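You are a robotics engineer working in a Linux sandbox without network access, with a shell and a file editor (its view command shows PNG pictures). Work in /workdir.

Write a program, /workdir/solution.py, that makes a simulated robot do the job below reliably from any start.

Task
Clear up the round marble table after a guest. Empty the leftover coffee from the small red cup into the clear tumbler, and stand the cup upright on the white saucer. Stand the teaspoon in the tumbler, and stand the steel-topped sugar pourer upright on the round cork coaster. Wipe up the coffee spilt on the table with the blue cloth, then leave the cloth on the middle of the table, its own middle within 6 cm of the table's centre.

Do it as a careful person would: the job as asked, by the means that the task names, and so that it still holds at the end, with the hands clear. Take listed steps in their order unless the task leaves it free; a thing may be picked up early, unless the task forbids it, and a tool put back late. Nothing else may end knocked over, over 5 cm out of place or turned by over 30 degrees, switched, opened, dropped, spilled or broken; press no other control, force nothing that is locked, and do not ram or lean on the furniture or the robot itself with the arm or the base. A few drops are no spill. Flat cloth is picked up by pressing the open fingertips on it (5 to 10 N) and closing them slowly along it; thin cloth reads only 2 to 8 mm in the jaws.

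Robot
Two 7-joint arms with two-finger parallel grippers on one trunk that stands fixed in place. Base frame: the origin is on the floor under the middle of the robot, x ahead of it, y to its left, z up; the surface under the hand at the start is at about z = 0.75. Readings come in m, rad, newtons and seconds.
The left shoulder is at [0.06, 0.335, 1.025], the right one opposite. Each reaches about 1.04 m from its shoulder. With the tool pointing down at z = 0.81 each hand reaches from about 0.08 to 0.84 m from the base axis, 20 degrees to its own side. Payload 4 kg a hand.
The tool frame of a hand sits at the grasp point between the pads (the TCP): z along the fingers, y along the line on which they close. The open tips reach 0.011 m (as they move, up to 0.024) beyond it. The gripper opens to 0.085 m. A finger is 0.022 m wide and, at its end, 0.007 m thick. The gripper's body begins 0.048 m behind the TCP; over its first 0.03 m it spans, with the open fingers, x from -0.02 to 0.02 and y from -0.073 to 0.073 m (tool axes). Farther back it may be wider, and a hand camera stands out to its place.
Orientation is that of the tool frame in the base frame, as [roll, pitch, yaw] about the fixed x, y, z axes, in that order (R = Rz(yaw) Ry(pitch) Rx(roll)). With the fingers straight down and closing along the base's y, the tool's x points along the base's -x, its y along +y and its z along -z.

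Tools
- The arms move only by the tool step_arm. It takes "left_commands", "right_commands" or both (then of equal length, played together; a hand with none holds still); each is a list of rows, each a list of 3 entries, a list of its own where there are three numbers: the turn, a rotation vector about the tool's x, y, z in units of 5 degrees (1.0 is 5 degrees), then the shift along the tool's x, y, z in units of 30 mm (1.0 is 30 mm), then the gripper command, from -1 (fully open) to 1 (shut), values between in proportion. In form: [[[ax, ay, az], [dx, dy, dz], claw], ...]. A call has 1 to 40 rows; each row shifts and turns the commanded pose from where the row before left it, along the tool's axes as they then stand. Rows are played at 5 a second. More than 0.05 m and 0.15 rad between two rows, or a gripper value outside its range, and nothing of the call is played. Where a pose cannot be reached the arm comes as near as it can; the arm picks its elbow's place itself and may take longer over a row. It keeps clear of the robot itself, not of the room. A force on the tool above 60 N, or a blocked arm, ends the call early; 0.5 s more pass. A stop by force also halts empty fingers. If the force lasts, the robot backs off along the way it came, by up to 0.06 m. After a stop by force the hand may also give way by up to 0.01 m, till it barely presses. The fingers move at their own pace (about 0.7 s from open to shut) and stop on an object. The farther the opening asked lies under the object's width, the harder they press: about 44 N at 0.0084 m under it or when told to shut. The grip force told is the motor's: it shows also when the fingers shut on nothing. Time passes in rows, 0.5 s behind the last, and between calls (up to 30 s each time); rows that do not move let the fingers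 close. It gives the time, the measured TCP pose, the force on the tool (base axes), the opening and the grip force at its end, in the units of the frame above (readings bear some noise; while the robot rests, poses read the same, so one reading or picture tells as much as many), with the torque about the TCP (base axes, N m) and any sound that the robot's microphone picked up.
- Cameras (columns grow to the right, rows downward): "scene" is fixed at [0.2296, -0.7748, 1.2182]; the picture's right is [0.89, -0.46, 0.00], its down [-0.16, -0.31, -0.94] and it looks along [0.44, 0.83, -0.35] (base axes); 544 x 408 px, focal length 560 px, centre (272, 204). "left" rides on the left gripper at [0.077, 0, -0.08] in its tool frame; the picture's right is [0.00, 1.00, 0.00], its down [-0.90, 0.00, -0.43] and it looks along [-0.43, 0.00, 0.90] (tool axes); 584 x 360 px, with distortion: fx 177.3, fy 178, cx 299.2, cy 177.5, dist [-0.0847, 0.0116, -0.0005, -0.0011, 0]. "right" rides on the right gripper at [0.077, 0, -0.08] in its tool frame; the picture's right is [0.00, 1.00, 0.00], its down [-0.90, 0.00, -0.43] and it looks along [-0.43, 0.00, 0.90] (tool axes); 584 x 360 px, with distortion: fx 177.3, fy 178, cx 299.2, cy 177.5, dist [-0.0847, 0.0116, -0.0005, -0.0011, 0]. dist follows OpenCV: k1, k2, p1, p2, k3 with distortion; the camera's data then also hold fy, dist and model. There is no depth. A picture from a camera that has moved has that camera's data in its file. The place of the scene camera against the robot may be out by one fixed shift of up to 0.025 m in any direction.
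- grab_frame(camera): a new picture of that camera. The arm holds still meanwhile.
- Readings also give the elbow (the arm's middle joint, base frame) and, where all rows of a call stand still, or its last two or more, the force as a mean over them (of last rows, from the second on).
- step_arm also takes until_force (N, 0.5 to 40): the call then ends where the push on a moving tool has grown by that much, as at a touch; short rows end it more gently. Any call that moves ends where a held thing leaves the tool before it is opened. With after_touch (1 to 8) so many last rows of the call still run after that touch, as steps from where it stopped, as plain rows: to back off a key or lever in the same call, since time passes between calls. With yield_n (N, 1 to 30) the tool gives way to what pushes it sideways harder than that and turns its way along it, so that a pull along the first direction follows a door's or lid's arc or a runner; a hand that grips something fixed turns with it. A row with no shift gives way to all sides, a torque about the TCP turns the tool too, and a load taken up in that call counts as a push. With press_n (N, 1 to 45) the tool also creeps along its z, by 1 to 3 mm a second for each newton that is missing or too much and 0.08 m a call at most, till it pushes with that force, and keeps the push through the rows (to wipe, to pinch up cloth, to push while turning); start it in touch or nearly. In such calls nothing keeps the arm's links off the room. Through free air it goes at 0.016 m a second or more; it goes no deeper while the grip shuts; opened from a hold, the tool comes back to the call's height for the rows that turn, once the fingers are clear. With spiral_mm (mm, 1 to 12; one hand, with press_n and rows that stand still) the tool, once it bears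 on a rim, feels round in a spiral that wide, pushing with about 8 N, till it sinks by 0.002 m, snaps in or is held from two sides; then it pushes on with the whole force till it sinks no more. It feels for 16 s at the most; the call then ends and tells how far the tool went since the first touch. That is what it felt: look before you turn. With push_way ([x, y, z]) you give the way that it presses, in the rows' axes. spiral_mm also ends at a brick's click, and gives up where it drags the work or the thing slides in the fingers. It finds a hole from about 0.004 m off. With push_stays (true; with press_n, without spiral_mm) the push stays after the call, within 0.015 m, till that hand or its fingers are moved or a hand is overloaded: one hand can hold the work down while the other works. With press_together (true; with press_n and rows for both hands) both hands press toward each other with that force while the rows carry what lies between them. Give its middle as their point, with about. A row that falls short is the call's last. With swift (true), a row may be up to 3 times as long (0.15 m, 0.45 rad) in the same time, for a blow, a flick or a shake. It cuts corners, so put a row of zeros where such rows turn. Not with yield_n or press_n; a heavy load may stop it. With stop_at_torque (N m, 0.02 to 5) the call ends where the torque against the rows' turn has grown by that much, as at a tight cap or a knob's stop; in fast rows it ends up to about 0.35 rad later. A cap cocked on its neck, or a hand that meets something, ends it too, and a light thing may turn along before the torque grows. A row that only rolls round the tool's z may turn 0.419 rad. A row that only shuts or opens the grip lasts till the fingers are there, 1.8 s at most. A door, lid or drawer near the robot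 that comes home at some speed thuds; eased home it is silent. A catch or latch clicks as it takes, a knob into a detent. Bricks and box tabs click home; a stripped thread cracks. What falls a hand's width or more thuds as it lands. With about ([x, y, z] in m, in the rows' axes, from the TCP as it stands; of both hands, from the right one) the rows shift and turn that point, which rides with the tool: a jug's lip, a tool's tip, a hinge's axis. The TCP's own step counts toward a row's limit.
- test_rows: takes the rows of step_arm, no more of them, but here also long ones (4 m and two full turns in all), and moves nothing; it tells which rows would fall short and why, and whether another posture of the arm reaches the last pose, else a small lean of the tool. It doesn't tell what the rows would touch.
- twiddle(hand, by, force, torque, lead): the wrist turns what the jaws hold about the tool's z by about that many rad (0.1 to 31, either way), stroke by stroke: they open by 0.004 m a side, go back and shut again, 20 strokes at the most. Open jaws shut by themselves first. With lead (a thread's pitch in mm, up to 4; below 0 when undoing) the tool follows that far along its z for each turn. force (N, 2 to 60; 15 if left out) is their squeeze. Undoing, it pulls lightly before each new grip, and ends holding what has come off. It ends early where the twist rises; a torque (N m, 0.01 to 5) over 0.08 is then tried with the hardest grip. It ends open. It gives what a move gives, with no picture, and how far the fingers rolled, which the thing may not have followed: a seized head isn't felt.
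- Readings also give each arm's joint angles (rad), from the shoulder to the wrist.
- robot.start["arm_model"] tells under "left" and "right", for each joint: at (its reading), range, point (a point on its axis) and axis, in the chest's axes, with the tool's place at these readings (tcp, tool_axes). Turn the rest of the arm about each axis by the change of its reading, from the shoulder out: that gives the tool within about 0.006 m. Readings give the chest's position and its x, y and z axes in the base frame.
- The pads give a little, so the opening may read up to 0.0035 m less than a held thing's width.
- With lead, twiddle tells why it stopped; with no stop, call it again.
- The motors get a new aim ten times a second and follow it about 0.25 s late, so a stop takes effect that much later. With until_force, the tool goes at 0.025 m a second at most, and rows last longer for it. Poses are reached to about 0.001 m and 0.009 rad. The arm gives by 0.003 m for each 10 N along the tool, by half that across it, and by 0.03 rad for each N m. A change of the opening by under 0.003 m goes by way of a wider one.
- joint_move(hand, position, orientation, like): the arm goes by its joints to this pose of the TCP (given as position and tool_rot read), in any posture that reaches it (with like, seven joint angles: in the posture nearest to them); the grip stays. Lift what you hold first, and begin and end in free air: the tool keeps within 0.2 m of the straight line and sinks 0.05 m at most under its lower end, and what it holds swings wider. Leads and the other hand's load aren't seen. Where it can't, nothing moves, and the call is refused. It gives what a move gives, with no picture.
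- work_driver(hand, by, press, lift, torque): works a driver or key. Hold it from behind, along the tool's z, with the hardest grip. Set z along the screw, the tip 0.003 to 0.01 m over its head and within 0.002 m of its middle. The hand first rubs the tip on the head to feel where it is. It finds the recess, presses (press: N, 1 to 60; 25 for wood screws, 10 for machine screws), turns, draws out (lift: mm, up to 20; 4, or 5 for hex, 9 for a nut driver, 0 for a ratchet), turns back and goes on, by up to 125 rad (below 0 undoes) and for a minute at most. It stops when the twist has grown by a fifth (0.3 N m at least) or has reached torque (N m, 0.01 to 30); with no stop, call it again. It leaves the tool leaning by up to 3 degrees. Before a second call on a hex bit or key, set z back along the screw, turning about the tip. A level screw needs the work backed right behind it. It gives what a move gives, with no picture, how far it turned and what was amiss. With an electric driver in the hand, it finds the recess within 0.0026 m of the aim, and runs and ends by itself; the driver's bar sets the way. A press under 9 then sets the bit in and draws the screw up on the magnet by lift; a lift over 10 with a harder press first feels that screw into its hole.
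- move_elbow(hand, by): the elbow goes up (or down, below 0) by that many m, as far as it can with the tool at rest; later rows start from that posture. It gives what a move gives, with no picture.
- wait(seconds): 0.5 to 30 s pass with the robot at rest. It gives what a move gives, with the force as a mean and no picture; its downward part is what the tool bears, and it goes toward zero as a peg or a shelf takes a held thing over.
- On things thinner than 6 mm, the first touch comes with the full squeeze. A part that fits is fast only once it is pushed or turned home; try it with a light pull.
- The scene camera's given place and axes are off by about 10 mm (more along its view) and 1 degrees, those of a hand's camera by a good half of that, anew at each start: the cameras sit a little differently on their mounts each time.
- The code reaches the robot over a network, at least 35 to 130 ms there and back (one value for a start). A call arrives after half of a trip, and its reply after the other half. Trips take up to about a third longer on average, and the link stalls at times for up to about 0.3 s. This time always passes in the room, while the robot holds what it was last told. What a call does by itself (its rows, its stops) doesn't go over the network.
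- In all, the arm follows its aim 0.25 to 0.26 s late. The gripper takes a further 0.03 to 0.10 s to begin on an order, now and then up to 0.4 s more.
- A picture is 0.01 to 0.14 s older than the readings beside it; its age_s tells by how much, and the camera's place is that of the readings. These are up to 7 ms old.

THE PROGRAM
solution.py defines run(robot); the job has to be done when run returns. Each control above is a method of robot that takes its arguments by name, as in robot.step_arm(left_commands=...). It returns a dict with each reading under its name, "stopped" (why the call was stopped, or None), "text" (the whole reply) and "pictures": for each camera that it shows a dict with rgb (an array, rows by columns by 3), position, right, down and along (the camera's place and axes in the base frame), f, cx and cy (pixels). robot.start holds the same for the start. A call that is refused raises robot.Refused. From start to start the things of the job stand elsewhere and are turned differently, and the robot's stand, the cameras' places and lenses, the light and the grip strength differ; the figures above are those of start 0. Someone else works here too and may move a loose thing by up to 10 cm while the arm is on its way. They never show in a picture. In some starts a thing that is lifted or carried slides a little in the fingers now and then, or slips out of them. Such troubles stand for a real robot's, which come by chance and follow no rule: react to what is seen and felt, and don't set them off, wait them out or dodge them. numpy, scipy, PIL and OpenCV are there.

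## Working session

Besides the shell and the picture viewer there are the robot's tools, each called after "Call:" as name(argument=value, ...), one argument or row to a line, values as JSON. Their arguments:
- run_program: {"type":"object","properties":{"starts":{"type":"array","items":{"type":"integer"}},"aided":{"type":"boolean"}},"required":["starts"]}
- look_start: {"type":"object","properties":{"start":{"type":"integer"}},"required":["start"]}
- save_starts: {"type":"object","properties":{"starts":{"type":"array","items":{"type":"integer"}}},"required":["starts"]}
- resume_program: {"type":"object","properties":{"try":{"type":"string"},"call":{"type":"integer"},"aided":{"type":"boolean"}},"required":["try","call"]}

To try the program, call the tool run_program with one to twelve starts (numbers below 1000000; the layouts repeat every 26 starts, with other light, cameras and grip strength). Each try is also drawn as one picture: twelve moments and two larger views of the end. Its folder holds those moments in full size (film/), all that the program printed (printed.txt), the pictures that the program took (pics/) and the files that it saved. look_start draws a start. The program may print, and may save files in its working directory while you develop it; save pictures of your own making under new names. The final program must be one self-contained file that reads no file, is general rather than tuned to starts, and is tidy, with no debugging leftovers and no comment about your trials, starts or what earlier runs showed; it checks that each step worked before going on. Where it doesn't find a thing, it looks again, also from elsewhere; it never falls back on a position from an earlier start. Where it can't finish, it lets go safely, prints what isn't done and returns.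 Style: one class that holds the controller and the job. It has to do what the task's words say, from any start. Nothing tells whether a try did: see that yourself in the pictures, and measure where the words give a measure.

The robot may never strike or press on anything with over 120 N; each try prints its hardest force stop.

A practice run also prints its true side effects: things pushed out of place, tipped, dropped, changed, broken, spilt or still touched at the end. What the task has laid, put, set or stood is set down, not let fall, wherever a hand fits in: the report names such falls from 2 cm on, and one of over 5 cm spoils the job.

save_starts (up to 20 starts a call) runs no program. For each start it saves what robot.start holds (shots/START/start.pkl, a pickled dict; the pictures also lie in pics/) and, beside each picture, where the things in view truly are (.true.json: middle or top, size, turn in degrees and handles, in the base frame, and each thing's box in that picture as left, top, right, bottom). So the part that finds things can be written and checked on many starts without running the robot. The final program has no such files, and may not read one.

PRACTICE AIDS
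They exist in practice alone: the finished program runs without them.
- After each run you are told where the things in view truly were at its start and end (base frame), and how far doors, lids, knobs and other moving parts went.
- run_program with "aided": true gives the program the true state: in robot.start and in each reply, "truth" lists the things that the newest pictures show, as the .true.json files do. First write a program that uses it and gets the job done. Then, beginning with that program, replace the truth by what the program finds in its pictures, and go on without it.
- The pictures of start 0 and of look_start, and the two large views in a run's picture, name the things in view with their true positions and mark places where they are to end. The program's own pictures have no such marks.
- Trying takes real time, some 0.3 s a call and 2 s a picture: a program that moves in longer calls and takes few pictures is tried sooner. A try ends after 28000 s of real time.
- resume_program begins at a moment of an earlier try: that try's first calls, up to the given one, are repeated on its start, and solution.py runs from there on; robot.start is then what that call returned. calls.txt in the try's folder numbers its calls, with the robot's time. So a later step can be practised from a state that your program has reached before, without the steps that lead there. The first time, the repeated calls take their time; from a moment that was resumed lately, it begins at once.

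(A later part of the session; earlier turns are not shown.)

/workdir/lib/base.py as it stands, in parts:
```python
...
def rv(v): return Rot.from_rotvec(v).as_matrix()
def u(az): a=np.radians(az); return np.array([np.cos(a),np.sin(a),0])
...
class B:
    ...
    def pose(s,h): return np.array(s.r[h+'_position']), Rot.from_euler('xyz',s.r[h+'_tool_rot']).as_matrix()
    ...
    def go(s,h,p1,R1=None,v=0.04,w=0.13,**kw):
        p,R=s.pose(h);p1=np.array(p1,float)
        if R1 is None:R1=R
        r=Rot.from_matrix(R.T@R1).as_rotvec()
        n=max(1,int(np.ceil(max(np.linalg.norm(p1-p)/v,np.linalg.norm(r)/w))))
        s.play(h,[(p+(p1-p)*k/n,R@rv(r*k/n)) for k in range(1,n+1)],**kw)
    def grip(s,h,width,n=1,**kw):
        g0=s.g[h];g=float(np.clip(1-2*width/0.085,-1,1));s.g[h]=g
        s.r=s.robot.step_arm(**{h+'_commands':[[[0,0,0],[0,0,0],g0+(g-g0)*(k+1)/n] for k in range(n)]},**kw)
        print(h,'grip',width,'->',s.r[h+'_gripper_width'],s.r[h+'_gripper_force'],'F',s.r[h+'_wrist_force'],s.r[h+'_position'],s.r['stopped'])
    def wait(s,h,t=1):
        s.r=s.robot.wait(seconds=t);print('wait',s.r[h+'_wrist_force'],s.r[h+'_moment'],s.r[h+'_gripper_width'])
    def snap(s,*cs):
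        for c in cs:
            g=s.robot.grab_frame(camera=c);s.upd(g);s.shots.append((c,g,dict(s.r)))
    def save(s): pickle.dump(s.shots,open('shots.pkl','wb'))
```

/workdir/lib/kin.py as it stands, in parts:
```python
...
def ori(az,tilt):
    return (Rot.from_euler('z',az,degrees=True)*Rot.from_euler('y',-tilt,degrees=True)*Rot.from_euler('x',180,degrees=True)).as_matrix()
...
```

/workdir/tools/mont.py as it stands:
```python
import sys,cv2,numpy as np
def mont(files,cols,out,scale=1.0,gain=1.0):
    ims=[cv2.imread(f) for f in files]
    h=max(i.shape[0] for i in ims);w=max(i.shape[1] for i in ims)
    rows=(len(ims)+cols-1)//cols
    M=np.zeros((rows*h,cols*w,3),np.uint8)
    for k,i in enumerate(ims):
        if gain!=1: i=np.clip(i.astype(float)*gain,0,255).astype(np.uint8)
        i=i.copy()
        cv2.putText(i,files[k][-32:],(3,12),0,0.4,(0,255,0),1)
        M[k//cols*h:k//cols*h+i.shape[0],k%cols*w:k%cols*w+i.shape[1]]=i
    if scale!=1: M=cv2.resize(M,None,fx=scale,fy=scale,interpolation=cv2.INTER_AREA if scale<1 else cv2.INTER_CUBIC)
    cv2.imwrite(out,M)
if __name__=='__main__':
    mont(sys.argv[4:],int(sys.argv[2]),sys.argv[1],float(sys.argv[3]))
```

```bash
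cd /workdir/runs/006_start0/; grep -n -B5 -A3 "'teaspoon'" printed.txt | head -12 | cut -c1-220; grep -A1 -B1 microf printed.txt | cut -c1-220; cd pics; ls *.png | tr '\n' ' ';python3 /workdir/tools/mont.py /workdir/view/a.png 3 1.0 $(ls *.png | head -n 16 | tail -n 15)
```

```text
38-right t 209.0 p [ 0.497  -0.1111  0.7847] err [-0.0001 -0.0001 -0.0013] [-0.0016  0.002   0.    ] F [1.2, 0.8, 0.6] M [0.03, 0.07, 0.0] w 0.0303 0.0  q [1.058, 0.981, 1.044, 1.717, -0.972, 1.054, 0.716] []
39-right t 210.7 p [ 0.4973 -0.1105  0.7734] err [0.0002 0.0005 0.0174] [ 0.0006 -0.002   0.    ] F [-0.4, -0.8, 0.9] M [0.03, 0.03, 0.01] w 0.0303 0.1 stopped in row 6 (right hand): the force on the tool changed by as m
40-wait [-0.6, 0.6, 1.0] [-0.05, -0.02, 0.0] 0.0303
41-right grip 0.0 -> 0.0089 15.5 F [-1.0, 0.2, 3.0] [0.4974, -0.1111, 0.7742] None
42-wait [0.1, 0.6, 3.5] [-0.02, 0.0, -0.02] 0.0089
43:{'name': 'teaspoon', 'centre': [0.46, -0.126, 0.757], 'size': [0.14, 0.029, 0.014], 'yaw': -158.0, 'tilt': 6, 'foot_top_z': [0.748, 0.766], 'handles': [[0.478, -0.119, 0.757]]}
44-right t 231.8 p [ 0.4972 -0.111   0.8235] err [-0.0002  0.0001 -0.0007] [ 0.    -0.002 -0.   ] F [0.4, 0.9, 0.2] M [0.0, -0.01, 0.01] w 0.0047 0.1  q [1.082, 0.918, 1.093, 1.696, -0.906, 1.114, 0.674] []
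45-wait [0.2, 0.3, -0.3] [0.02, 0.02, 0.0] 0.0
46:{'name': 'teaspoon', 'centre': [0.484, -0.15, 0.757], 'size': [0.14, 0.029, 0.014], 'yaw': -110.0, 'tilt': 5, 'foot_top_z': [0.749, 0.765], 'handles': [[0.491, -0.132, 0.757]]}
47-right t 234.3 p [ 0.4983 -0.11    0.8255] err [ 0.0009  0.0011 -0.1687] [-0.0022 -0.005   0.    ] F [0.6, -0.2, 2.8] M [0.02, 0.04, 0.0] w 0.0 34.9 stopped in row 1 (right hand): the held thing left the tool; the comm
48-right t 237.3 p [ 0.6243 -0.1083  0.9795] err [ 0.0004 -0.0011 -0.0014] [0.0044 0.0067 0.0042] F [-0.1, -0.3, 0.1] M [0.06, 0.03, -0.02] w 0.0 35.5  q [1.227, 0.939, 1.29, 2.306, -2.665, 1.091, 2.08] []
49:{'name': 'teaspoon', 'centre': [0.484, -0.15, 0.757], 'size': [0.14, 0.029, 0.014], 'yaw': -110.0, 'tilt': 5, 'foot_top_z': [0.749, 0.765], 'handles': [[0.491, -0.132, 0.757]]}
left t 193.3 p [0.6033 0.0504 0.7929] err [0.0003 0.0004 0.0329] [ 0.    -0.002  0.002] F [0.8, -0.5, 2.1] M [-0.05, -0.02, -0.26] w 0.0114 41.1 stopped in row 5 (left hand): the force on the tool changed by as much as w
{'name': 'microfibre cloth', 'centre': [0.603, 0.047, 0.771], 'corners': [[0.695, 0.009, 0.764], [0.682, 0.09, 0.76], [0.533, 0.101, 0.762], [0.542, -0.023, 0.758]], 'top_z': 0.809}
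left grip 0.085 -> 0.0851 0.0 F [0.5, -0.1, -0.5] [0.6029, 0.0504, 0.7929] None
left t 200.3 p [0.6027 0.0493 0.9494] err [-0.0003 -0.0007 -0.0006] [0. 0. 0.] F [0.1, -0.1, -0.2] M [-0.01, -0.02, -0.02] w 0.0851 0.1  q [0.087, 1.08, -1.281, 0.925, -2.131, -1.656, 2.168] []
{'name': 'microfibre cloth', 'centre': [0.6, 0.046, 0.774], 'corners': [[0.696, 0.009, 0.763], [0.682, 0.09, 0.76], [0.524, 0.094, 0.763], [0.539, -0.025, 0.754]], 'top_z': 0.812}
left t 203.0 p [0.4475 0.2994 1.0492] err [-0.0025 -0.0006 -0.0008] [-0.0066  0.      0.0056] F [0.3, 0.1, -0.1] M [0.01, 0.04, 0.0] w 0.0851 0.0  q [-0.768, 0.855, -1.801, 1.599, -2.297, -1.728, 2.683] []
114_scene.png 115_right.png 117_right.png 125_left.png 129_right.png 137_left.png 141_right.png 149_left.png 153_right.png 160_right.png 164_left.png 165_right.png 166_scene.png 177_right.png 180_right.png 183_right.png 184_scene.png 186_right.png 187_scene.png 189_right.png 190_scene.png 193_right.png 194_scene.png 196_scene.png 197_right.png 
```

View /workdir/view/a.png

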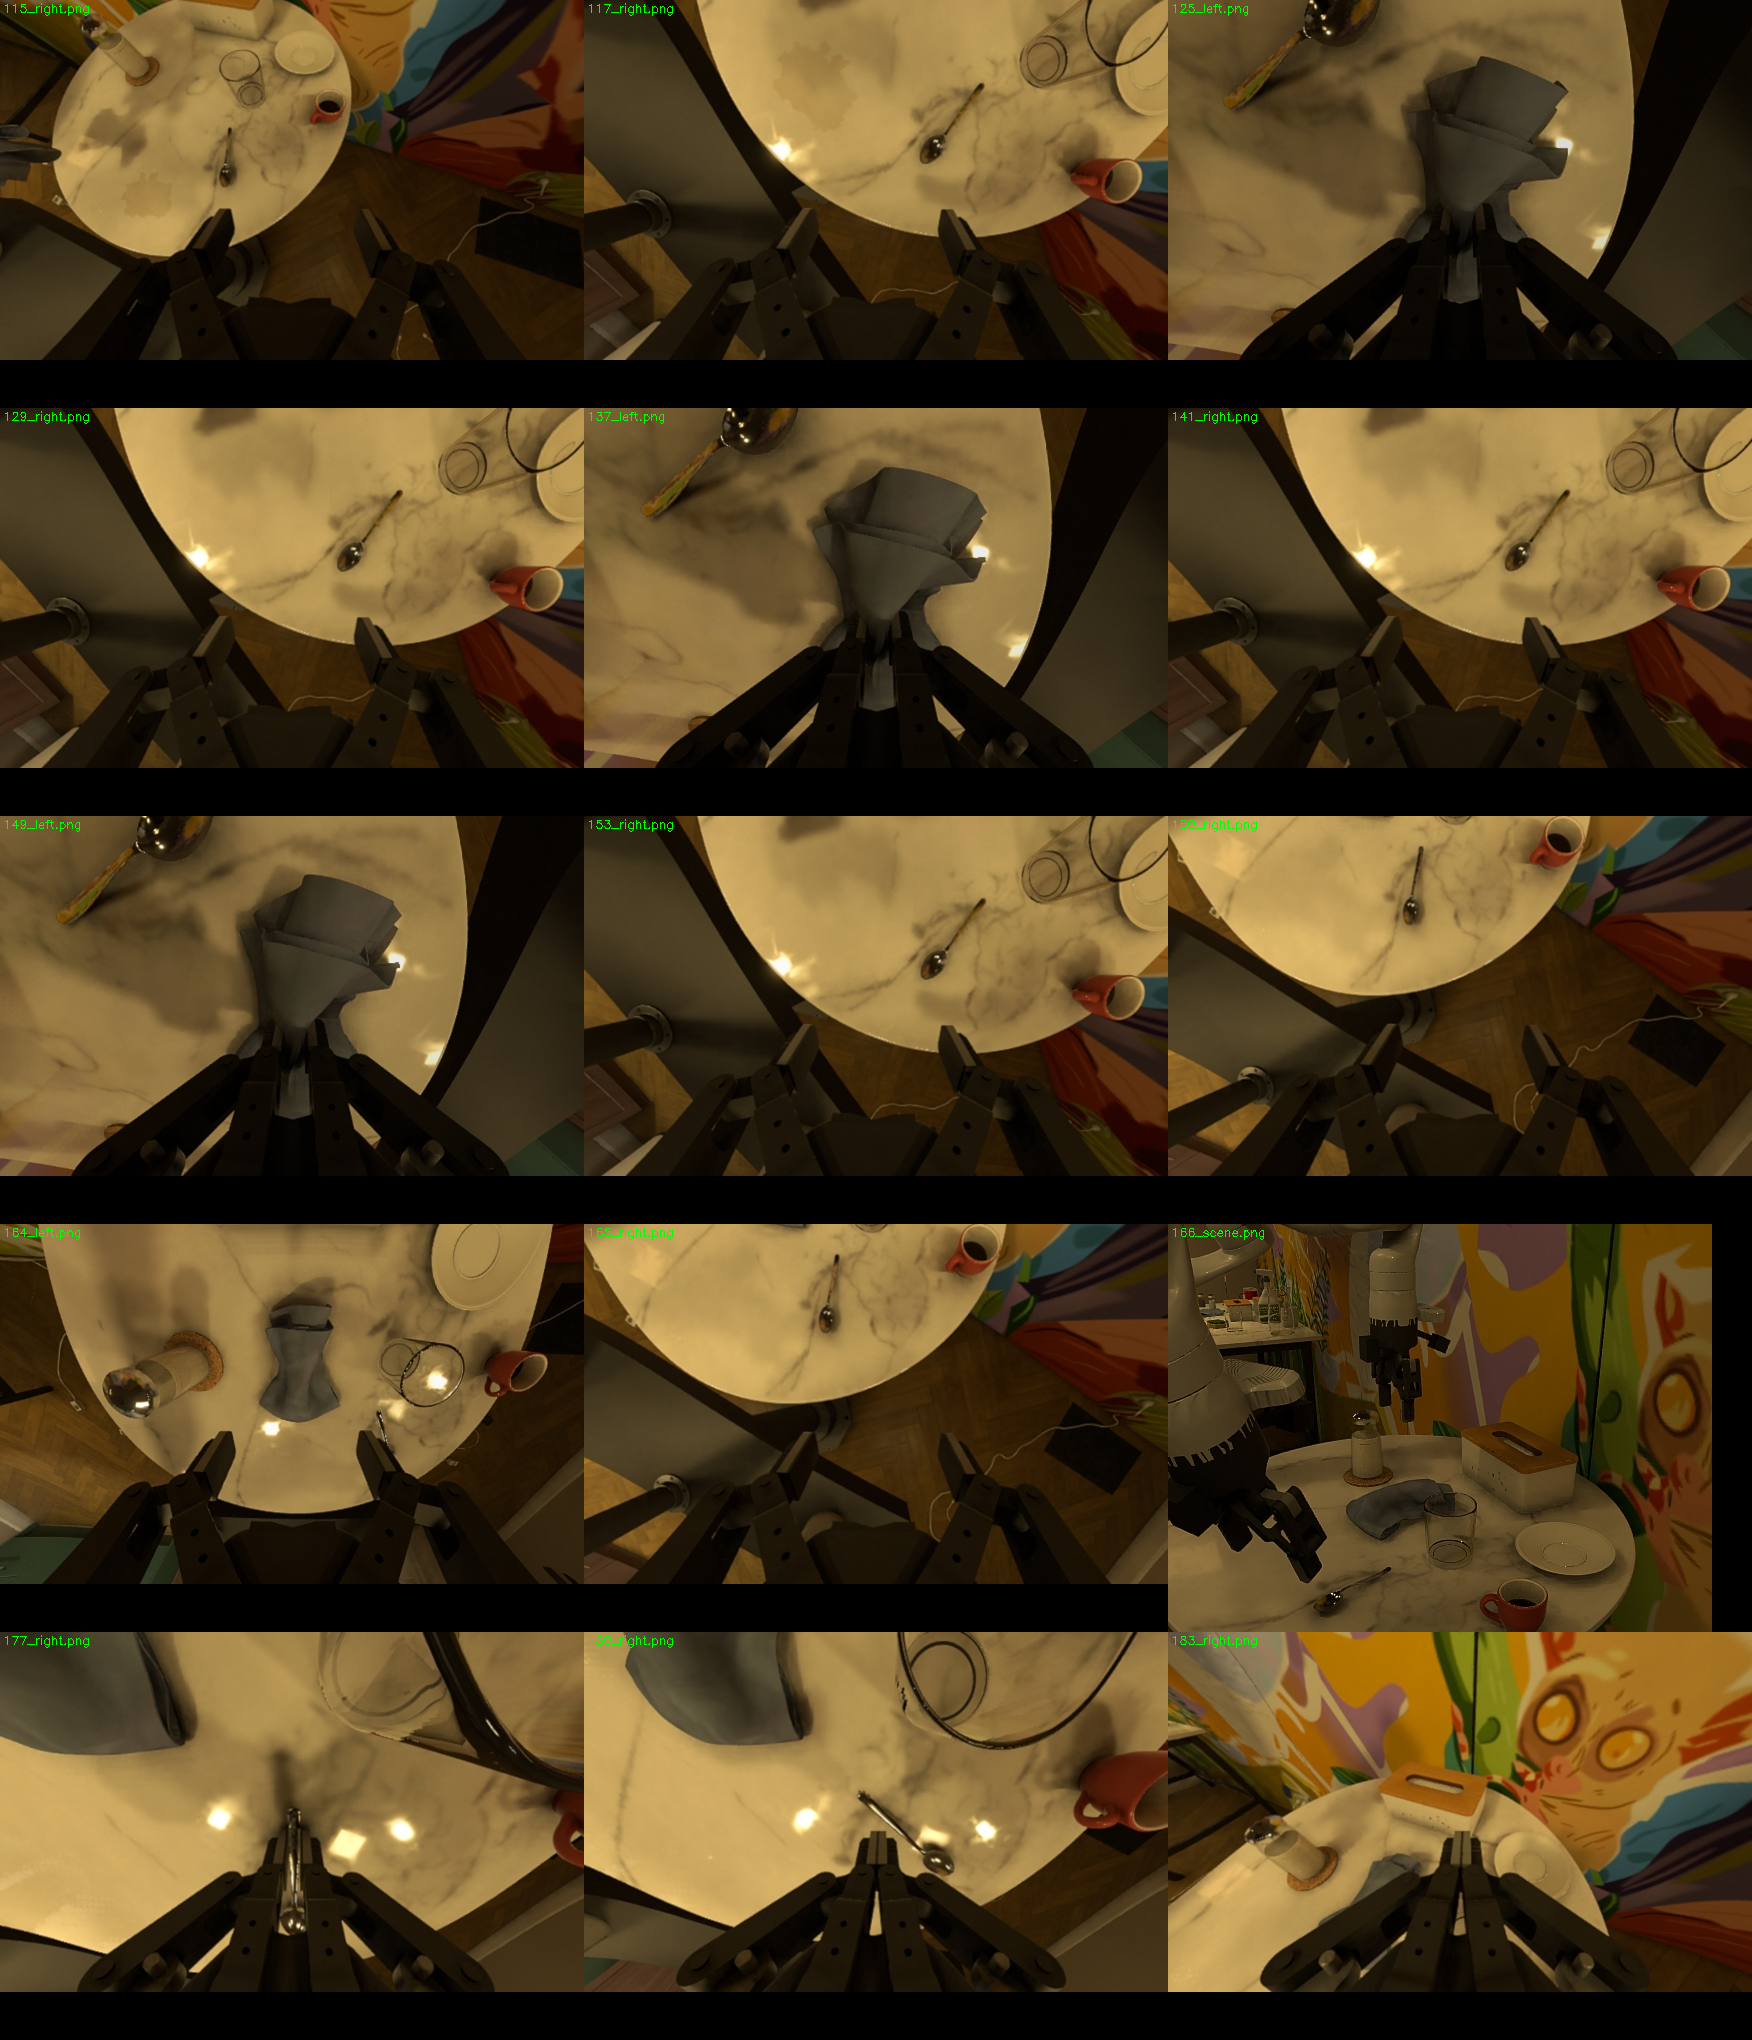

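```bash
cd /workdir; cat > solution.py <<'E'
import sys;sys.path.insert(0,'/workdir/lib')
from base import *
def run(robot):
    b=B(robot);T=b.T
    C=lambda n:np.array(T[n]['centre'])
    def tell(): b.snap('right');t=T['teaspoon'];print('   SPOON',t['centre'],t['yaw'],t['tilt'],t['foot_top_z'],t['handles'])
    b.go('right',[0.45,-0.25,1.05],ori(90,0)); 
    for s,dz,n in ((-.04,0.001,1),(-.04,0.001,5),(-.03,.001,5),(-.02,.001,5)):
        print('=====',s,dz,n)
        b.grip('right',0.03)
        sp=C('teaspoon');yaw=T['teaspoon']['yaw']
        R=ori(yaw+180,0);g=sp+s*u(yaw);g[2]=0.776
        b.go('right',g+Z*0.1,R);b.go('right',g+Z*0.01,R)
        b.go('right',g-Z*0.02,R,v=0.003,until_force=3)
        b.go('right',b.pose('right')[0]+Z*dz,R)
        b.grip('right',0.0,n);b.wait('right');tell();g=b.pose('right')[0]
        b.go('right',g+Z*0.01,v=0.005);b.wait('right',2);tell()
        b.go('right',g+Z*0.04,v=0.015);b.wait('right',3);tell()
        b.go('right',g+Z*0.1,v=0.03);b.wait('right',3);tell()
        b.go('right',g+Z*0.002,v=0.02);b.grip('right',0.03,3);b.go('right',g+Z*0.1);tell()
    b.save()
E
```

```text
(no output)
```

Call:
run_program(
  starts=[4,0],
  aided=true,
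)

```text
start 4: the program ran to its end; ended at 126 s after 85 calls; force stops 0; side effects: none; picture: runs/007_start4/film.png
truly, at the start (base frame, m): espresso cup middle [0.56, -0.219, 0.778], turned 151.0 degrees; tumbler middle [0.525, 0.02, 0.796], turned 153.0 degrees; saucer middle [0.736, -0.184, 0.76], turned -169.0 degrees; teaspoon middle [0.384, -0.136, 0.757], turned -163.0 degrees; sugar pourer middle [0.61, 0.323, 0.817], turned -61.0 degrees; coaster middle [0.688, 0.148, 0.753], turned 74.0 degrees; microfibre cloth middle [0.426, 0.197, 0.757]; round marble table top [0.603, 0.05, 0.75], turned -90.0 degrees
truly, at the end (base frame, m): espresso cup middle [0.56, -0.219, 0.778], turned 151.0 degrees; tumbler middle [0.525, 0.02, 0.796], turned 153.0 degrees; saucer middle [0.736, -0.184, 0.76], turned -169.0 degrees; teaspoon middle [0.456, -0.23, 0.758], turned -170.0 degrees; sugar pourer middle [0.61, 0.323, 0.817], turned -61.0 degrees; coaster middle [0.688, 0.148, 0.753], turned 74.0 degrees; microfibre cloth middle [0.426, 0.197, 0.757]; round marble table top [0.603, 0.05, 0.75], turned -90.0 degrees
[0.22, 0.487, -0.028, 1.822, 0.017, 0.831, -0.082] []
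right t 97.2 p [ 0.4761 -0.2274  0.7859] err [-0.0006  0.0001 -0.0001] [-0.0006  0.003   0.0005] F [0.7, 0.2, 0.2] M [0.0, 0.03, 0.02] w 0.0299 0.1  q [0.223, 0.658, -0.021, 1.902, 0.023, 0.586, -0.084] []
right t 98.8 p [ 0.4761 -0.2267  0.7737] err [-0.0006  0.0008  0.0177] [-0.0006  0.003   0.0005] F [-0.3, -0.6, 0.0] M [-0.06, 0.0, 0.03] w 0.0299 0.0 stopped in row 6 (right hand): the force on the tool changed by as much as  q [0.225, 0.684, -0.021, 1.908, 0.024, 0.553, -0.087] []
right t 99.8 p [ 0.4762 -0.2266  0.7748] err [0.0001 0.0001 0.0001] [-0.0006  0.003   0.0005] F [-0.6, 0.5, -0.4] M [0.02, 0.01, 0.03] w 0.0299 0.1  q [0.225, 0.681, -0.021, 1.908, 0.023, 0.555, -0.087] []
right grip 0.0 -> 0.0079 3.8 F [0.9, -0.5, -0.2] [0.4764, -0.2265, 0.7744] None
wait [0.7, 0.2, -0.6] [0.02, 0.01, 0.01] 0.0079
   SPOON [0.457, -0.23, 0.758] -169.0 176 [0.747, 0.769] [[0.476, -0.227, 0.759]]
right t 109.7 p [ 0.4757 -0.2264  0.7844] err [-0.0007  0.0001  0.    ] [0. 0. 0.] F [0.4, -0.8, -1.1] M [-0.04, 0.0, 0.0] w 0.0079 4.7  q [0.225, 0.66, -0.021, 1.906, 0.023, 0.579, -0.087] []
wait [0.3, 0.5, -0.2] [-0.02, 0.0, -0.02] 0.0079
   SPOON [0.456, -0.23, 0.768] -169.0 176 [0.757, 0.779] [[0.475, -0.227, 0.769]]
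right t 113.4 p [ 0.4762 -0.2269  0.8146] err [-0.0002 -0.0004  0.0002] [0. 0. 0.] F [0.0, -0.7, -0.2] M [0.02, -0.03, -0.01] w 0.0079 4.3  q [0.222, 0.599, -0.024, 1.885, 0.021, 0.66, -0.084] []
wait [-0.4, -0.1, 0.3] [0.01, 0.01, 0.0] 0.0079
   SPOON [0.457, -0.23, 0.798] -170.0 176 [0.785, 0.81] [[0.476, -0.227, 0.799]]
right t 118.2 p [ 0.4772 -0.2264  0.8761] err [0.0008 0.0001 0.0017] [0. 0. 0.] F [-0.5, 0.1, -0.4] M [0.01, -0.01, -0.01] w 0.0079 3.7  q [0.22, 0.489, -0.03, 1.819, 0.017, 0.836, -0.082] []
wait [-0.6, 0.2, -0.4] [-0.02, -0.06, -0.03] 0.0079
   SPOON [0.457, -0.23, 0.859] -170.0 175 [0.847, 0.872] [[0.476, -0.227, 0.861]]
right t 123.4 p [ 0.4761 -0.2268  0.7748] err [-0.0003 -0.0003 -0.0016] [-0.     0.001 -0.   ] F [-0.3, 0.3, -0.1] M [-0.03, -0.01, -0.01] w 0.0079 4.6  q [0.225, 0.681, -0.021, 1.908, 0.024, 0.557, -0.087] []
right grip 0.03 -> 0.0298 0.0 F [1.0, 0.6, 0.9] [0.4759, -0.2269, 0.7746] None
right t 126.2 p [ 0.475  -0.2257  0.8753] err [-0.0014  0.0008  0.0009] [0. 0. 0.] F [0.4, -0.1, -0.3] M [0.01, 0.05, -0.02] w 0.0298 0.0  q [0.22, 0.487, -0.03, 1.826, 0.019, 0.831, -0.086] []
   SPOON [0.456, -0.23, 0.758] -170.0 176 [0.747, 0.769] [[0.475, -0.227, 0.759]]

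start 0: the program ran to its end; ended at 128 s after 85 calls; force stops 0; side effects: none; picture: runs/007_start0/film.png
truly, at the start (base frame, m): espresso cup middle [0.608, -0.295, 0.778], turned 150.0 degrees; tumbler middle [0.618, -0.113, 0.796], turned 118.0 degrees; saucer middle [0.773, -0.195, 0.76], turned -6.0 degrees; teaspoon middle [0.461, -0.126, 0.757], turned -157.0 degrees; sugar pourer middle [0.739, 0.284, 0.817], turned -174.0 degrees; coaster middle [0.611, 0.222, 0.753], turned 6.0 degrees; microfibre cloth middle [0.426, 0.197, 0.757]; round marble table top [0.603, 0.05, 0.75], turned -90.0 degrees
truly, at the end (base frame, m): espresso cup middle [0.608, -0.295, 0.778], turned 150.0 degrees; tumbler middle [0.618, -0.113, 0.796], turned 118.0 degrees; saucer middle [0.773, -0.195, 0.76], turned -6.0 degrees; teaspoon middle [0.488, -0.055, 0.757], turned -162.0 degrees; sugar pourer middle [0.739, 0.284, 0.817], turned -174.0 degrees; coaster middle [0.611, 0.222, 0.753], turned 6.0 degrees; microfibre cloth middle [0.426, 0.197, 0.757]; round marble table top [0.603, 0.05, 0.75], turned -90.0 degrees; bamboo lid middle [0.85, 0.05, 0.834], turned -90.0 degrees; tissue middle [0.846, 0.05, 0.818]; tissue box middle [0.85, 0.05, 0.791], turned -90.0 degrees
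right t 98.9 p [ 0.5061 -0.049   0.7857] err [-0.0001 -0.0005 -0.0003] [ 0.0076 -0.      0.0047] F [0.5, -0.2, 0.0] M [0.01, 0.02, -0.01] w 0.0303 0.1  q [0.539, 0.808, -0.04, 1.541, 0.049, 0.794, -0.318] []
right t 100.8 p [ 0.5058 -0.0478  0.7735] err [-0.0004  0.0007  0.0175] [ 0.0016 -0.004  -0.0003] F [0.4, -1.3, 0.4] M [0.04, 0.03, -0.02] w 0.0303 0.0 stopped in row 6 (right hand): the force on the tool changed by as much as  q [0.539, 0.827, -0.04, 1.55, 0.047, 0.761, -0.321] []
right t 101.6 p [ 0.5063 -0.0475  0.7745] err [0.0005 0.0003 0.    ] [-0.0036  0.001  -0.0003] F [-0.6, 0.1, 0.4] M [0.03, -0.03, 0.01] w 0.0303 0.0  q [0.532, 0.829, -0.045, 1.545, 0.042, 0.771, -0.312] []
right grip 0.0 -> 0.0078 4.6 F [0.1, -0.6, 0.2] [0.5059, -0.0485, 0.7746] None
wait [0.2, -0.1, 0.4] [-0.01, 0.01, -0.01] 0.0078
   SPOON [0.487, -0.054, 0.757] -162.0 18 [0.746, 0.769] [[0.506, -0.048, 0.757]]
right t 111.6 p [ 0.5061 -0.0484  0.7844] err [ 0.0002  0.0001 -0.0002] [-0.002 -0.    -0.   ] F [0.7, 0.0, -0.2] M [-0.03, 0.01, -0.01] w 0.0078 5.1  q [0.531, 0.81, -0.047, 1.543, 0.042, 0.789, -0.312] []
wait [-0.5, 0.5, 0.3] [0.0, -0.02, -0.02] 0.0078
   SPOON [0.488, -0.054, 0.767] -162.0 18 [0.755, 0.779] [[0.506, -0.048, 0.766]]
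right t 115.5 p [ 0.5055 -0.0483  0.8147] err [-0.0004  0.0002  0.0001] [-0.002 -0.    -0.   ] F [-0.6, 0.4, -0.1] M [-0.02, 0.01, 0.06] w 0.0078 4.7  q [0.529, 0.761, -0.049, 1.525, 0.038, 0.857, -0.311] []
wait [-0.5, -0.9, 0.2] [0.01, -0.01, 0.01] 0.0078
   SPOON [0.487, -0.054, 0.797] -162.0 18 [0.785, 0.809] [[0.505, -0.048, 0.797]]
right t 120.2 p [ 0.506  -0.0479  0.875 ] err [0.0001 0.0006 0.0004] [-0.002 -0.001  0.   ] F [-0.2, -0.2, -0.1] M [0.01, -0.06, -0.02] w 0.0078 4.4  q [0.527, 0.675, -0.054, 1.464, 0.035, 1.002, -0.309] []
wait [0.8, -0.1, -0.9] [-0.02, 0.0, 0.01] 0.0078
   SPOON [0.488, -0.054, 0.857] -162.0 18 [0.845, 0.869] [[0.506, -0.047, 0.857]]
right t 125.5 p [ 0.5058 -0.0498  0.7759] err [-0.0001 -0.0013 -0.0007] [-0.     0.002 -0.   ] F [0.1, -0.2, -0.1] M [-0.06, 0.01, -0.01] w 0.0078 5.1  q [0.529, 0.824, -0.045, 1.548, 0.042, 0.771, -0.311] []
right grip 0.03 -> 0.0301 0.1 F [0.5, -0.6, 0.0] [0.5057, -0.0498, 0.7761] None
right t 128.3 p [ 0.506  -0.0482  0.875 ] err [0.0001 0.0003 0.0004] [-0.002 -0.001  0.   ] F [-0.1, -0.8, -0.4] M [0.0, -0.03, 0.0] w 0.0301 0.0  q [0.525, 0.675, -0.054, 1.464, 0.035, 1.002, -0.307] []
   SPOON [0.488, -0.055, 0.757] -162.0 18 [0.746, 0.769] [[0.506, -0.049, 0.757]]
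```

```bash
cd /workdir/runs; ls; for d in $(ls -d 00[78]*); do echo $d; grep -E "SPOON|=====|grip|wait|held" $d/printed.txt | cut -c1-150; done
```

```text
002_start0
003_start0
004_start0
005_start0
006_start0
007_start0
007_start4
007_start0
===== -0.04 0.001 1
right grip 0.03 -> 0.0303 0.0 F [-0.1, 0.4, 0.0] [0.449, -0.2505, 1.0498] None
right grip 0.0 -> 0.0087 43.9 F [0.1, -0.3, 0.2] [0.4987, -0.1092, 0.7751] None
wait [0.0, -0.3, 0.8] [0.01, -0.06, -0.01] 0.0087
   SPOON [0.461, -0.125, 0.757] -158.0 1 [0.75, 0.765] [[0.478, -0.118, 0.757]]
wait [0.5, -0.8, -0.1] [0.02, 0.0, 0.02] 0.0087
   SPOON [0.46, -0.125, 0.766] -158.0 1 [0.758, 0.775] [[0.478, -0.118, 0.766]]
wait [0.8, 0.4, 0.0] [-0.01, 0.01, 0.02] 0.0
   SPOON [0.458, -0.104, 0.757] -157.0 18 [0.746, 0.769] [[0.476, -0.096, 0.757]]
right t 23.4 p [ 0.4987 -0.1086  0.8162] err [ 0.      0.0007 -0.0589] [0. 0. 0.] F [0.1, -0.4, -0.4] M [-0.01, -0.01, 0.01] w 0.0 35.5 stopped in row
wait [0.8, -0.1, -0.1] [-0.02, 0.0, -0.04] 0.0
   SPOON [0.458, -0.104, 0.757] -157.0 18 [0.746, 0.769] [[0.476, -0.096, 0.757]]
right grip 0.03 -> 0.03 0.0 F [0.1, -0.3, 1.2] [0.4986, -0.1096, 0.7767] None
   SPOON [0.457, -0.101, 0.757] -152.0 18 [0.746, 0.769] [[0.474, -0.092, 0.757]]
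===== -0.04 0.001 5
right grip 0.03 -> 0.03 0.1 F [-0.9, 0.5, 0.1] [0.4982, -0.109, 0.8757] None
right grip 0.0 -> 0.0085 6.0 F [-0.2, 0.2, 1.3] [0.4912, -0.081, 0.7751] None
wait [-0.8, -0.7, 0.6] [0.06, 0.04, 0.0] 0.0085
   SPOON [0.457, -0.102, 0.757] -148.0 20 [0.745, 0.769] [[0.474, -0.091, 0.757]]
wait [-0.8, 0.7, 0.4] [0.04, -0.02, 0.0] 0.0085
   SPOON [0.457, -0.101, 0.767] -147.0 22 [0.754, 0.779] [[0.474, -0.091, 0.766]]
wait [-0.6, 0.4, 0.4] [-0.02, -0.03, 0.03] 0.0085
   SPOON [0.457, -0.102, 0.798] -147.0 22 [0.785, 0.81] [[0.473, -0.091, 0.797]]
wait [-0.1, 0.5, -0.3] [0.02, -0.01, 0.0] 0.0085
   SPOON [0.457, -0.103, 0.857] -147.0 22 [0.844, 0.869] [[0.474, -0.092, 0.856]]
right grip 0.03 -> 0.0301 0.1 F [-0.2, 0.4, -0.5] [0.4914, -0.0804, 0.7771] None
   SPOON [0.46, -0.104, 0.757] -146.0 13 [0.747, 0.768] [[0.476, -0.093, 0.757]]
===== -0.03 0.001 5
right grip 0.03 -> 0.0301 0.0 F [-0.1, -0.5, 1.1] [0.4906, -0.0809, 0.8753] None
right grip 0.0 -> 0.0084 4.4 F [-0.4, -0.3, 0.6] [0.4856, -0.0875, 0.7745] None
wait [1.1, 0.5, 0.1] [0.0, 0.01, 0.02] 0.0084
   SPOON [0.46, -0.105, 0.757] -147.0 13 [0.747, 0.768] [[0.476, -0.094, 0.757]]
wait [0.2, 0.4, -1.4] [0.03, 0.01, 0.0] 0.0084
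   SPOON [0.459, -0.104, 0.765] -148.0 13 [0.752, 0.778] [[0.475, -0.094, 0.766]]
wait [0.2, 0.8, 0.6] [0.0, -0.02, -0.02] 0.0084
   SPOON [0.46, -0.104, 0.795] -148.0 15 [0.78, 0.81] [[0.476, -0.094, 0.796]]
right t 87.3 p [ 0.4855 -0.087   0.8742] err [-0.0001  0.0005 -0.0003] [ 0.    -0.009  0.005] F [-0.6, -0.2, 0.3] M [-0.01, 0.01, 0.02] w 0.0001 35.0 
wait [0.4, 0.5, -0.1] [0.05, 0.01, 0.01] 0.0001
   SPOON [0.487, -0.054, 0.757] -164.0 18 [0.746, 0.769] [[0.506, -0.049, 0.757]]
right grip 0.03 -> 0.0303 0.0 F [0.5, -0.3, -0.5] [0.4863, -0.0871, 0.7764] None
   SPOON [0.487, -0.054, 0.757] -164.0 18 [0.746, 0.769] [[0.506, -0.049, 0.757]]
===== -0.02 0.001 5
right grip 0.03 -> 0.0303 0.0 F [0.2, 0.4, -0.9] [0.4848, -0.087, 0.8743] None
right grip 0.0 -> 0.0078 4.6 F [0.1, -0.6, 0.2] [0.5059, -0.0485, 0.7746] None
wait [0.2, -0.1, 0.4] [-0.01, 0.01, -0.01] 0.0078
   SPOON [0.487, -0.054, 0.757] -162.0 18 [0.746, 0.769] [[0.506, -0.048, 0.757]]
wait [-0.5, 0.5, 0.3] [0.0, -0.02, -0.02] 0.0078
   SPOON [0.488, -0.054, 0.767] -162.0 18 [0.755, 0.779] [[0.506, -0.048, 0.766]]
wait [-0.5, -0.9, 0.2] [0.01, -0.01, 0.01] 0.0078
   SPOON [0.487, -0.054, 0.797] -162.0 18 [0.785, 0.809] [[0.505, -0.048, 0.797]]
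wait [0.8, -0.1, -0.9] [-0.02, 0.0, 0.01] 0.0078
   SPOON [0.488, -0.054, 0.857] -162.0 18 [0.845, 0.869] [[0.506, -0.047, 0.857]]
right grip 0.03 -> 0.0301 0.1 F [0.5, -0.6, 0.0] [0.5057, -0.0498, 0.7761] None
   SPOON [0.488, -0.055, 0.757] -162.0 18 [0.746, 0.769] [[0.506, -0.049, 0.757]]
007_start4
===== -0.04 0.001 1
right grip 0.03 -> 0.0298 0.0 F [-1.1, -0.6, 0.3] [0.4505, -0.2497, 1.0506] None
right grip 0.0 -> 0.0 18.9 F [-1.3, 0.7, 0.0] [0.4219, -0.1251, 0.774] None
wait [-0.2, 0.0, -0.3] [0.01, 0.01, 0.02] 0.0
   SPOON [0.418, -0.209, 0.757] -172.0 0 [0.75, 0.764] [[0.438, -0.206, 0.757]]
wait [0.8, 0.0, 0.2] [0.02, 0.02, 0.01] 0.0
   SPOON [0.418, -0.209, 0.757] -172.0 0 [0.75, 0.764] [[0.438, -0.206, 0.757]]
wait [0.3, 0.3, 0.9] [-0.02, -0.03, 0.03] 0.0
   SPOON [0.418, -0.209, 0.757] -172.0 0 [0.75, 0.764] [[0.438, -0.206, 0.757]]
wait [-0.2, 0.6, 0.2] [0.0, -0.01, -0.01] 0.0
   SPOON [0.418, -0.209, 0.757] -172.0 0 [0.75, 0.764] [[0.438, -0.206, 0.757]]
right grip 0.03 -> 0.0299 0.0 F [-0.1, -0.2, 0.1] [0.4221, -0.1255, 0.7758] None
   SPOON [0.418, -0.209, 0.757] -172.0 0 [0.75, 0.764] [[0.438, -0.206, 0.757]]
===== -0.04 0.001 5
right grip 0.03 -> 0.0299 0.0 F [-0.7, 0.0, -0.2] [0.4212, -0.1264, 0.8747] None
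right grip 0.0 -> 0.0088 5.3 F [-0.2, 0.4, 0.5] [0.4581, -0.2025, 0.7743] None
wait [-0.3, -0.5, -0.3] [0.03, 0.04, -0.01] 0.0088
   SPOON [0.419, -0.209, 0.757] -172.0 0 [0.75, 0.764] [[0.438, -0.206, 0.757]]
wait [0.2, 0.0, -1.5] [-0.01, -0.05, 0.02] 0.0088
   SPOON [0.418, -0.208, 0.763] -172.0 5 [0.75, 0.775] [[0.438, -0.205, 0.764]]
wait [0.4, -0.4, -0.5] [0.0, 0.02, -0.01] 0.0088
   SPOON [0.42, -0.207, 0.792] -172.0 6 [0.777, 0.806] [[0.439, -0.204, 0.793]]
right t 55.1 p [ 0.4573 -0.2019  0.8666] err [-0.0008  0.0006 -0.0077] [-0.    -0.003 -0.   ] F [-0.6, 0.6, 0.0] M [-0.04, -0.02, -0.02] w 0.0 18.6 st
wait [-0.5, 0.9, -1.3] [0.03, 0.05, -0.02] 0.0
   SPOON [0.454, -0.228, 0.758] -166.0 176 [0.747, 0.769] [[0.473, -0.223, 0.759]]
right grip 0.03 -> 0.0302 0.1 F [0.8, 0.7, -1.1] [0.4587, -0.2021, 0.7778] None
   SPOON [0.455, -0.23, 0.758] -170.0 176 [0.747, 0.769] [[0.474, -0.226, 0.759]]
===== -0.03 0.001 5
right grip 0.03 -> 0.0302 0.0 F [-0.7, 0.6, -0.7] [0.4596, -0.2029, 0.8739] None
right grip 0.0 -> 0.0079 3.9 F [-0.2, 0.2, -0.3] [0.4833, -0.2256, 0.7745] None
wait [-0.4, 0.4, 1.2] [0.0, 0.02, 0.02] 0.0079
   SPOON [0.455, -0.23, 0.758] -171.0 176 [0.747, 0.769] [[0.474, -0.227, 0.759]]
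wait [-0.5, 0.6, -0.6] [0.01, -0.01, 0.01] 0.0079
   SPOON [0.455, -0.23, 0.768] -170.0 175 [0.755, 0.78] [[0.474, -0.227, 0.769]]
wait [0.0, 0.9, 0.1] [-0.01, -0.01, 0.02] 0.0079
   SPOON [0.454, -0.231, 0.798] -170.0 174 [0.784, 0.811] [[0.473, -0.228, 0.8]]
wait [-0.4, 0.8, -0.3] [-0.01, -0.01, 0.0] 0.0079
   SPOON [0.456, -0.23, 0.852] -170.0 171 [0.834, 0.87] [[0.475, -0.227, 0.855]]
right grip 0.03 -> 0.0299 0.0 F [-0.3, -0.6, -0.3] [0.4846, -0.2266, 0.7786] None
   SPOON [0.457, -0.231, 0.758] -170.0 176 [0.747, 0.769] [[0.476, -0.228, 0.759]]
===== -0.02 0.001 5
right grip 0.03 -> 0.0299 0.0 F [0.2, -0.1, 0.1] [0.4834, -0.2267, 0.8745] None
right grip 0.0 -> 0.0079 3.8 F [0.9, -0.5, -0.2] [0.4764, -0.2265, 0.7744] None
wait [0.7, 0.2, -0.6] [0.02, 0.01, 0.01] 0.0079
   SPOON [0.457, -0.23, 0.758] -169.0 176 [0.747, 0.769] [[0.476, -0.227, 0.759]]
wait [0.3, 0.5, -0.2] [-0.02, 0.0, -0.02] 0.0079
   SPOON [0.456, -0.23, 0.768] -169.0 176 [0.757, 0.779] [[0.475, -0.227, 0.769]]
wait [-0.4, -0.1, 0.3] [0.01, 0.01, 0.0] 0.0079
   SPOON [0.457, -0.23, 0.798] -170.0 176 [0.785, 0.81] [[0.476, -0.227, 0.799]]
wait [-0.6, 0.2, -0.4] [-0.02, -0.06, -0.03] 0.0079
   SPOON [0.457, -0.23, 0.859] -170.0 175 [0.847, 0.872] [[0.476, -0.227, 0.861]]
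right grip 0.03 -> 0.0298 0.0 F [1.0, 0.6, 0.9] [0.4759, -0.2269, 0.7746] None
   SPOON [0.456, -0.23, 0.758] -170.0 176 [0.747, 0.769] [[0.475, -0.227, 0.759]]
```

```bash
cd /workdir; cat > solution.py <<'E'
import sys;sys.path.insert(0,'/workdir/lib')
from base import *
def run(robot):
    b=B(robot);T=b.T
    C=lambda n:np.array(T[n]['centre'])
    def tell(w=''): b.snap('right');t=T['teaspoon'];print('   SPOON',w,np.array(t['handles'][0])-b.pose('right')[0],t['centre'],t['yaw'],t['tilt'],t['foot_top_z'],b.r['right_gripper_width'],b.r['right_gripper_force'])
    b.go('right',[0.45,-0.25,1.05],ori(90,0)); tell('start')
    for s in (-.03,-.04,-.03,-.02,-.04):
        print('=====',s)
        b.grip('right',0.03)
        for hh in (0.1,0.03):
            sp=C('teaspoon');yaw=T['teaspoon']['yaw']
            R=ori(yaw+180,0);g=sp+s*u(yaw);g[2]=0.776
            b.go('right',g+Z*hh,R);tell('at %.2f'%hh)
        sp=C('teaspoon');yaw=T['teaspoon']['yaw']
        R=ori(yaw+180,0);g=sp+s*u(yaw);g[2]=0.776
        b.go('right',g+Z*0.005,R)
        b.go('right',g-Z*0.02,R,v=0.003,until_force=3)
        b.go('right',b.pose('right')[0]+Z*.0005,R)
        b.grip('right',0.0,1);g=b.pose('right')[0]
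        b.go('right',g+Z*0.04,v=0.01);b.wait('right',2);tell('up4')
        b.go('right',g+Z*0.14,v=0.02);b.wait('right',2)
        if b.r['right_gripper_width']>0.002:
            b.go('right',g+Z*0.2,R@rv([0,-1.3,0]));tell('turned');b.go('right',g+Z*0.14,R)
        b.go('right',g+Z*0.002,v=0.02);b.grip('right',0.03,3);b.go('right',g+Z*0.1);tell('end')
E
```

```text
(no output)
```

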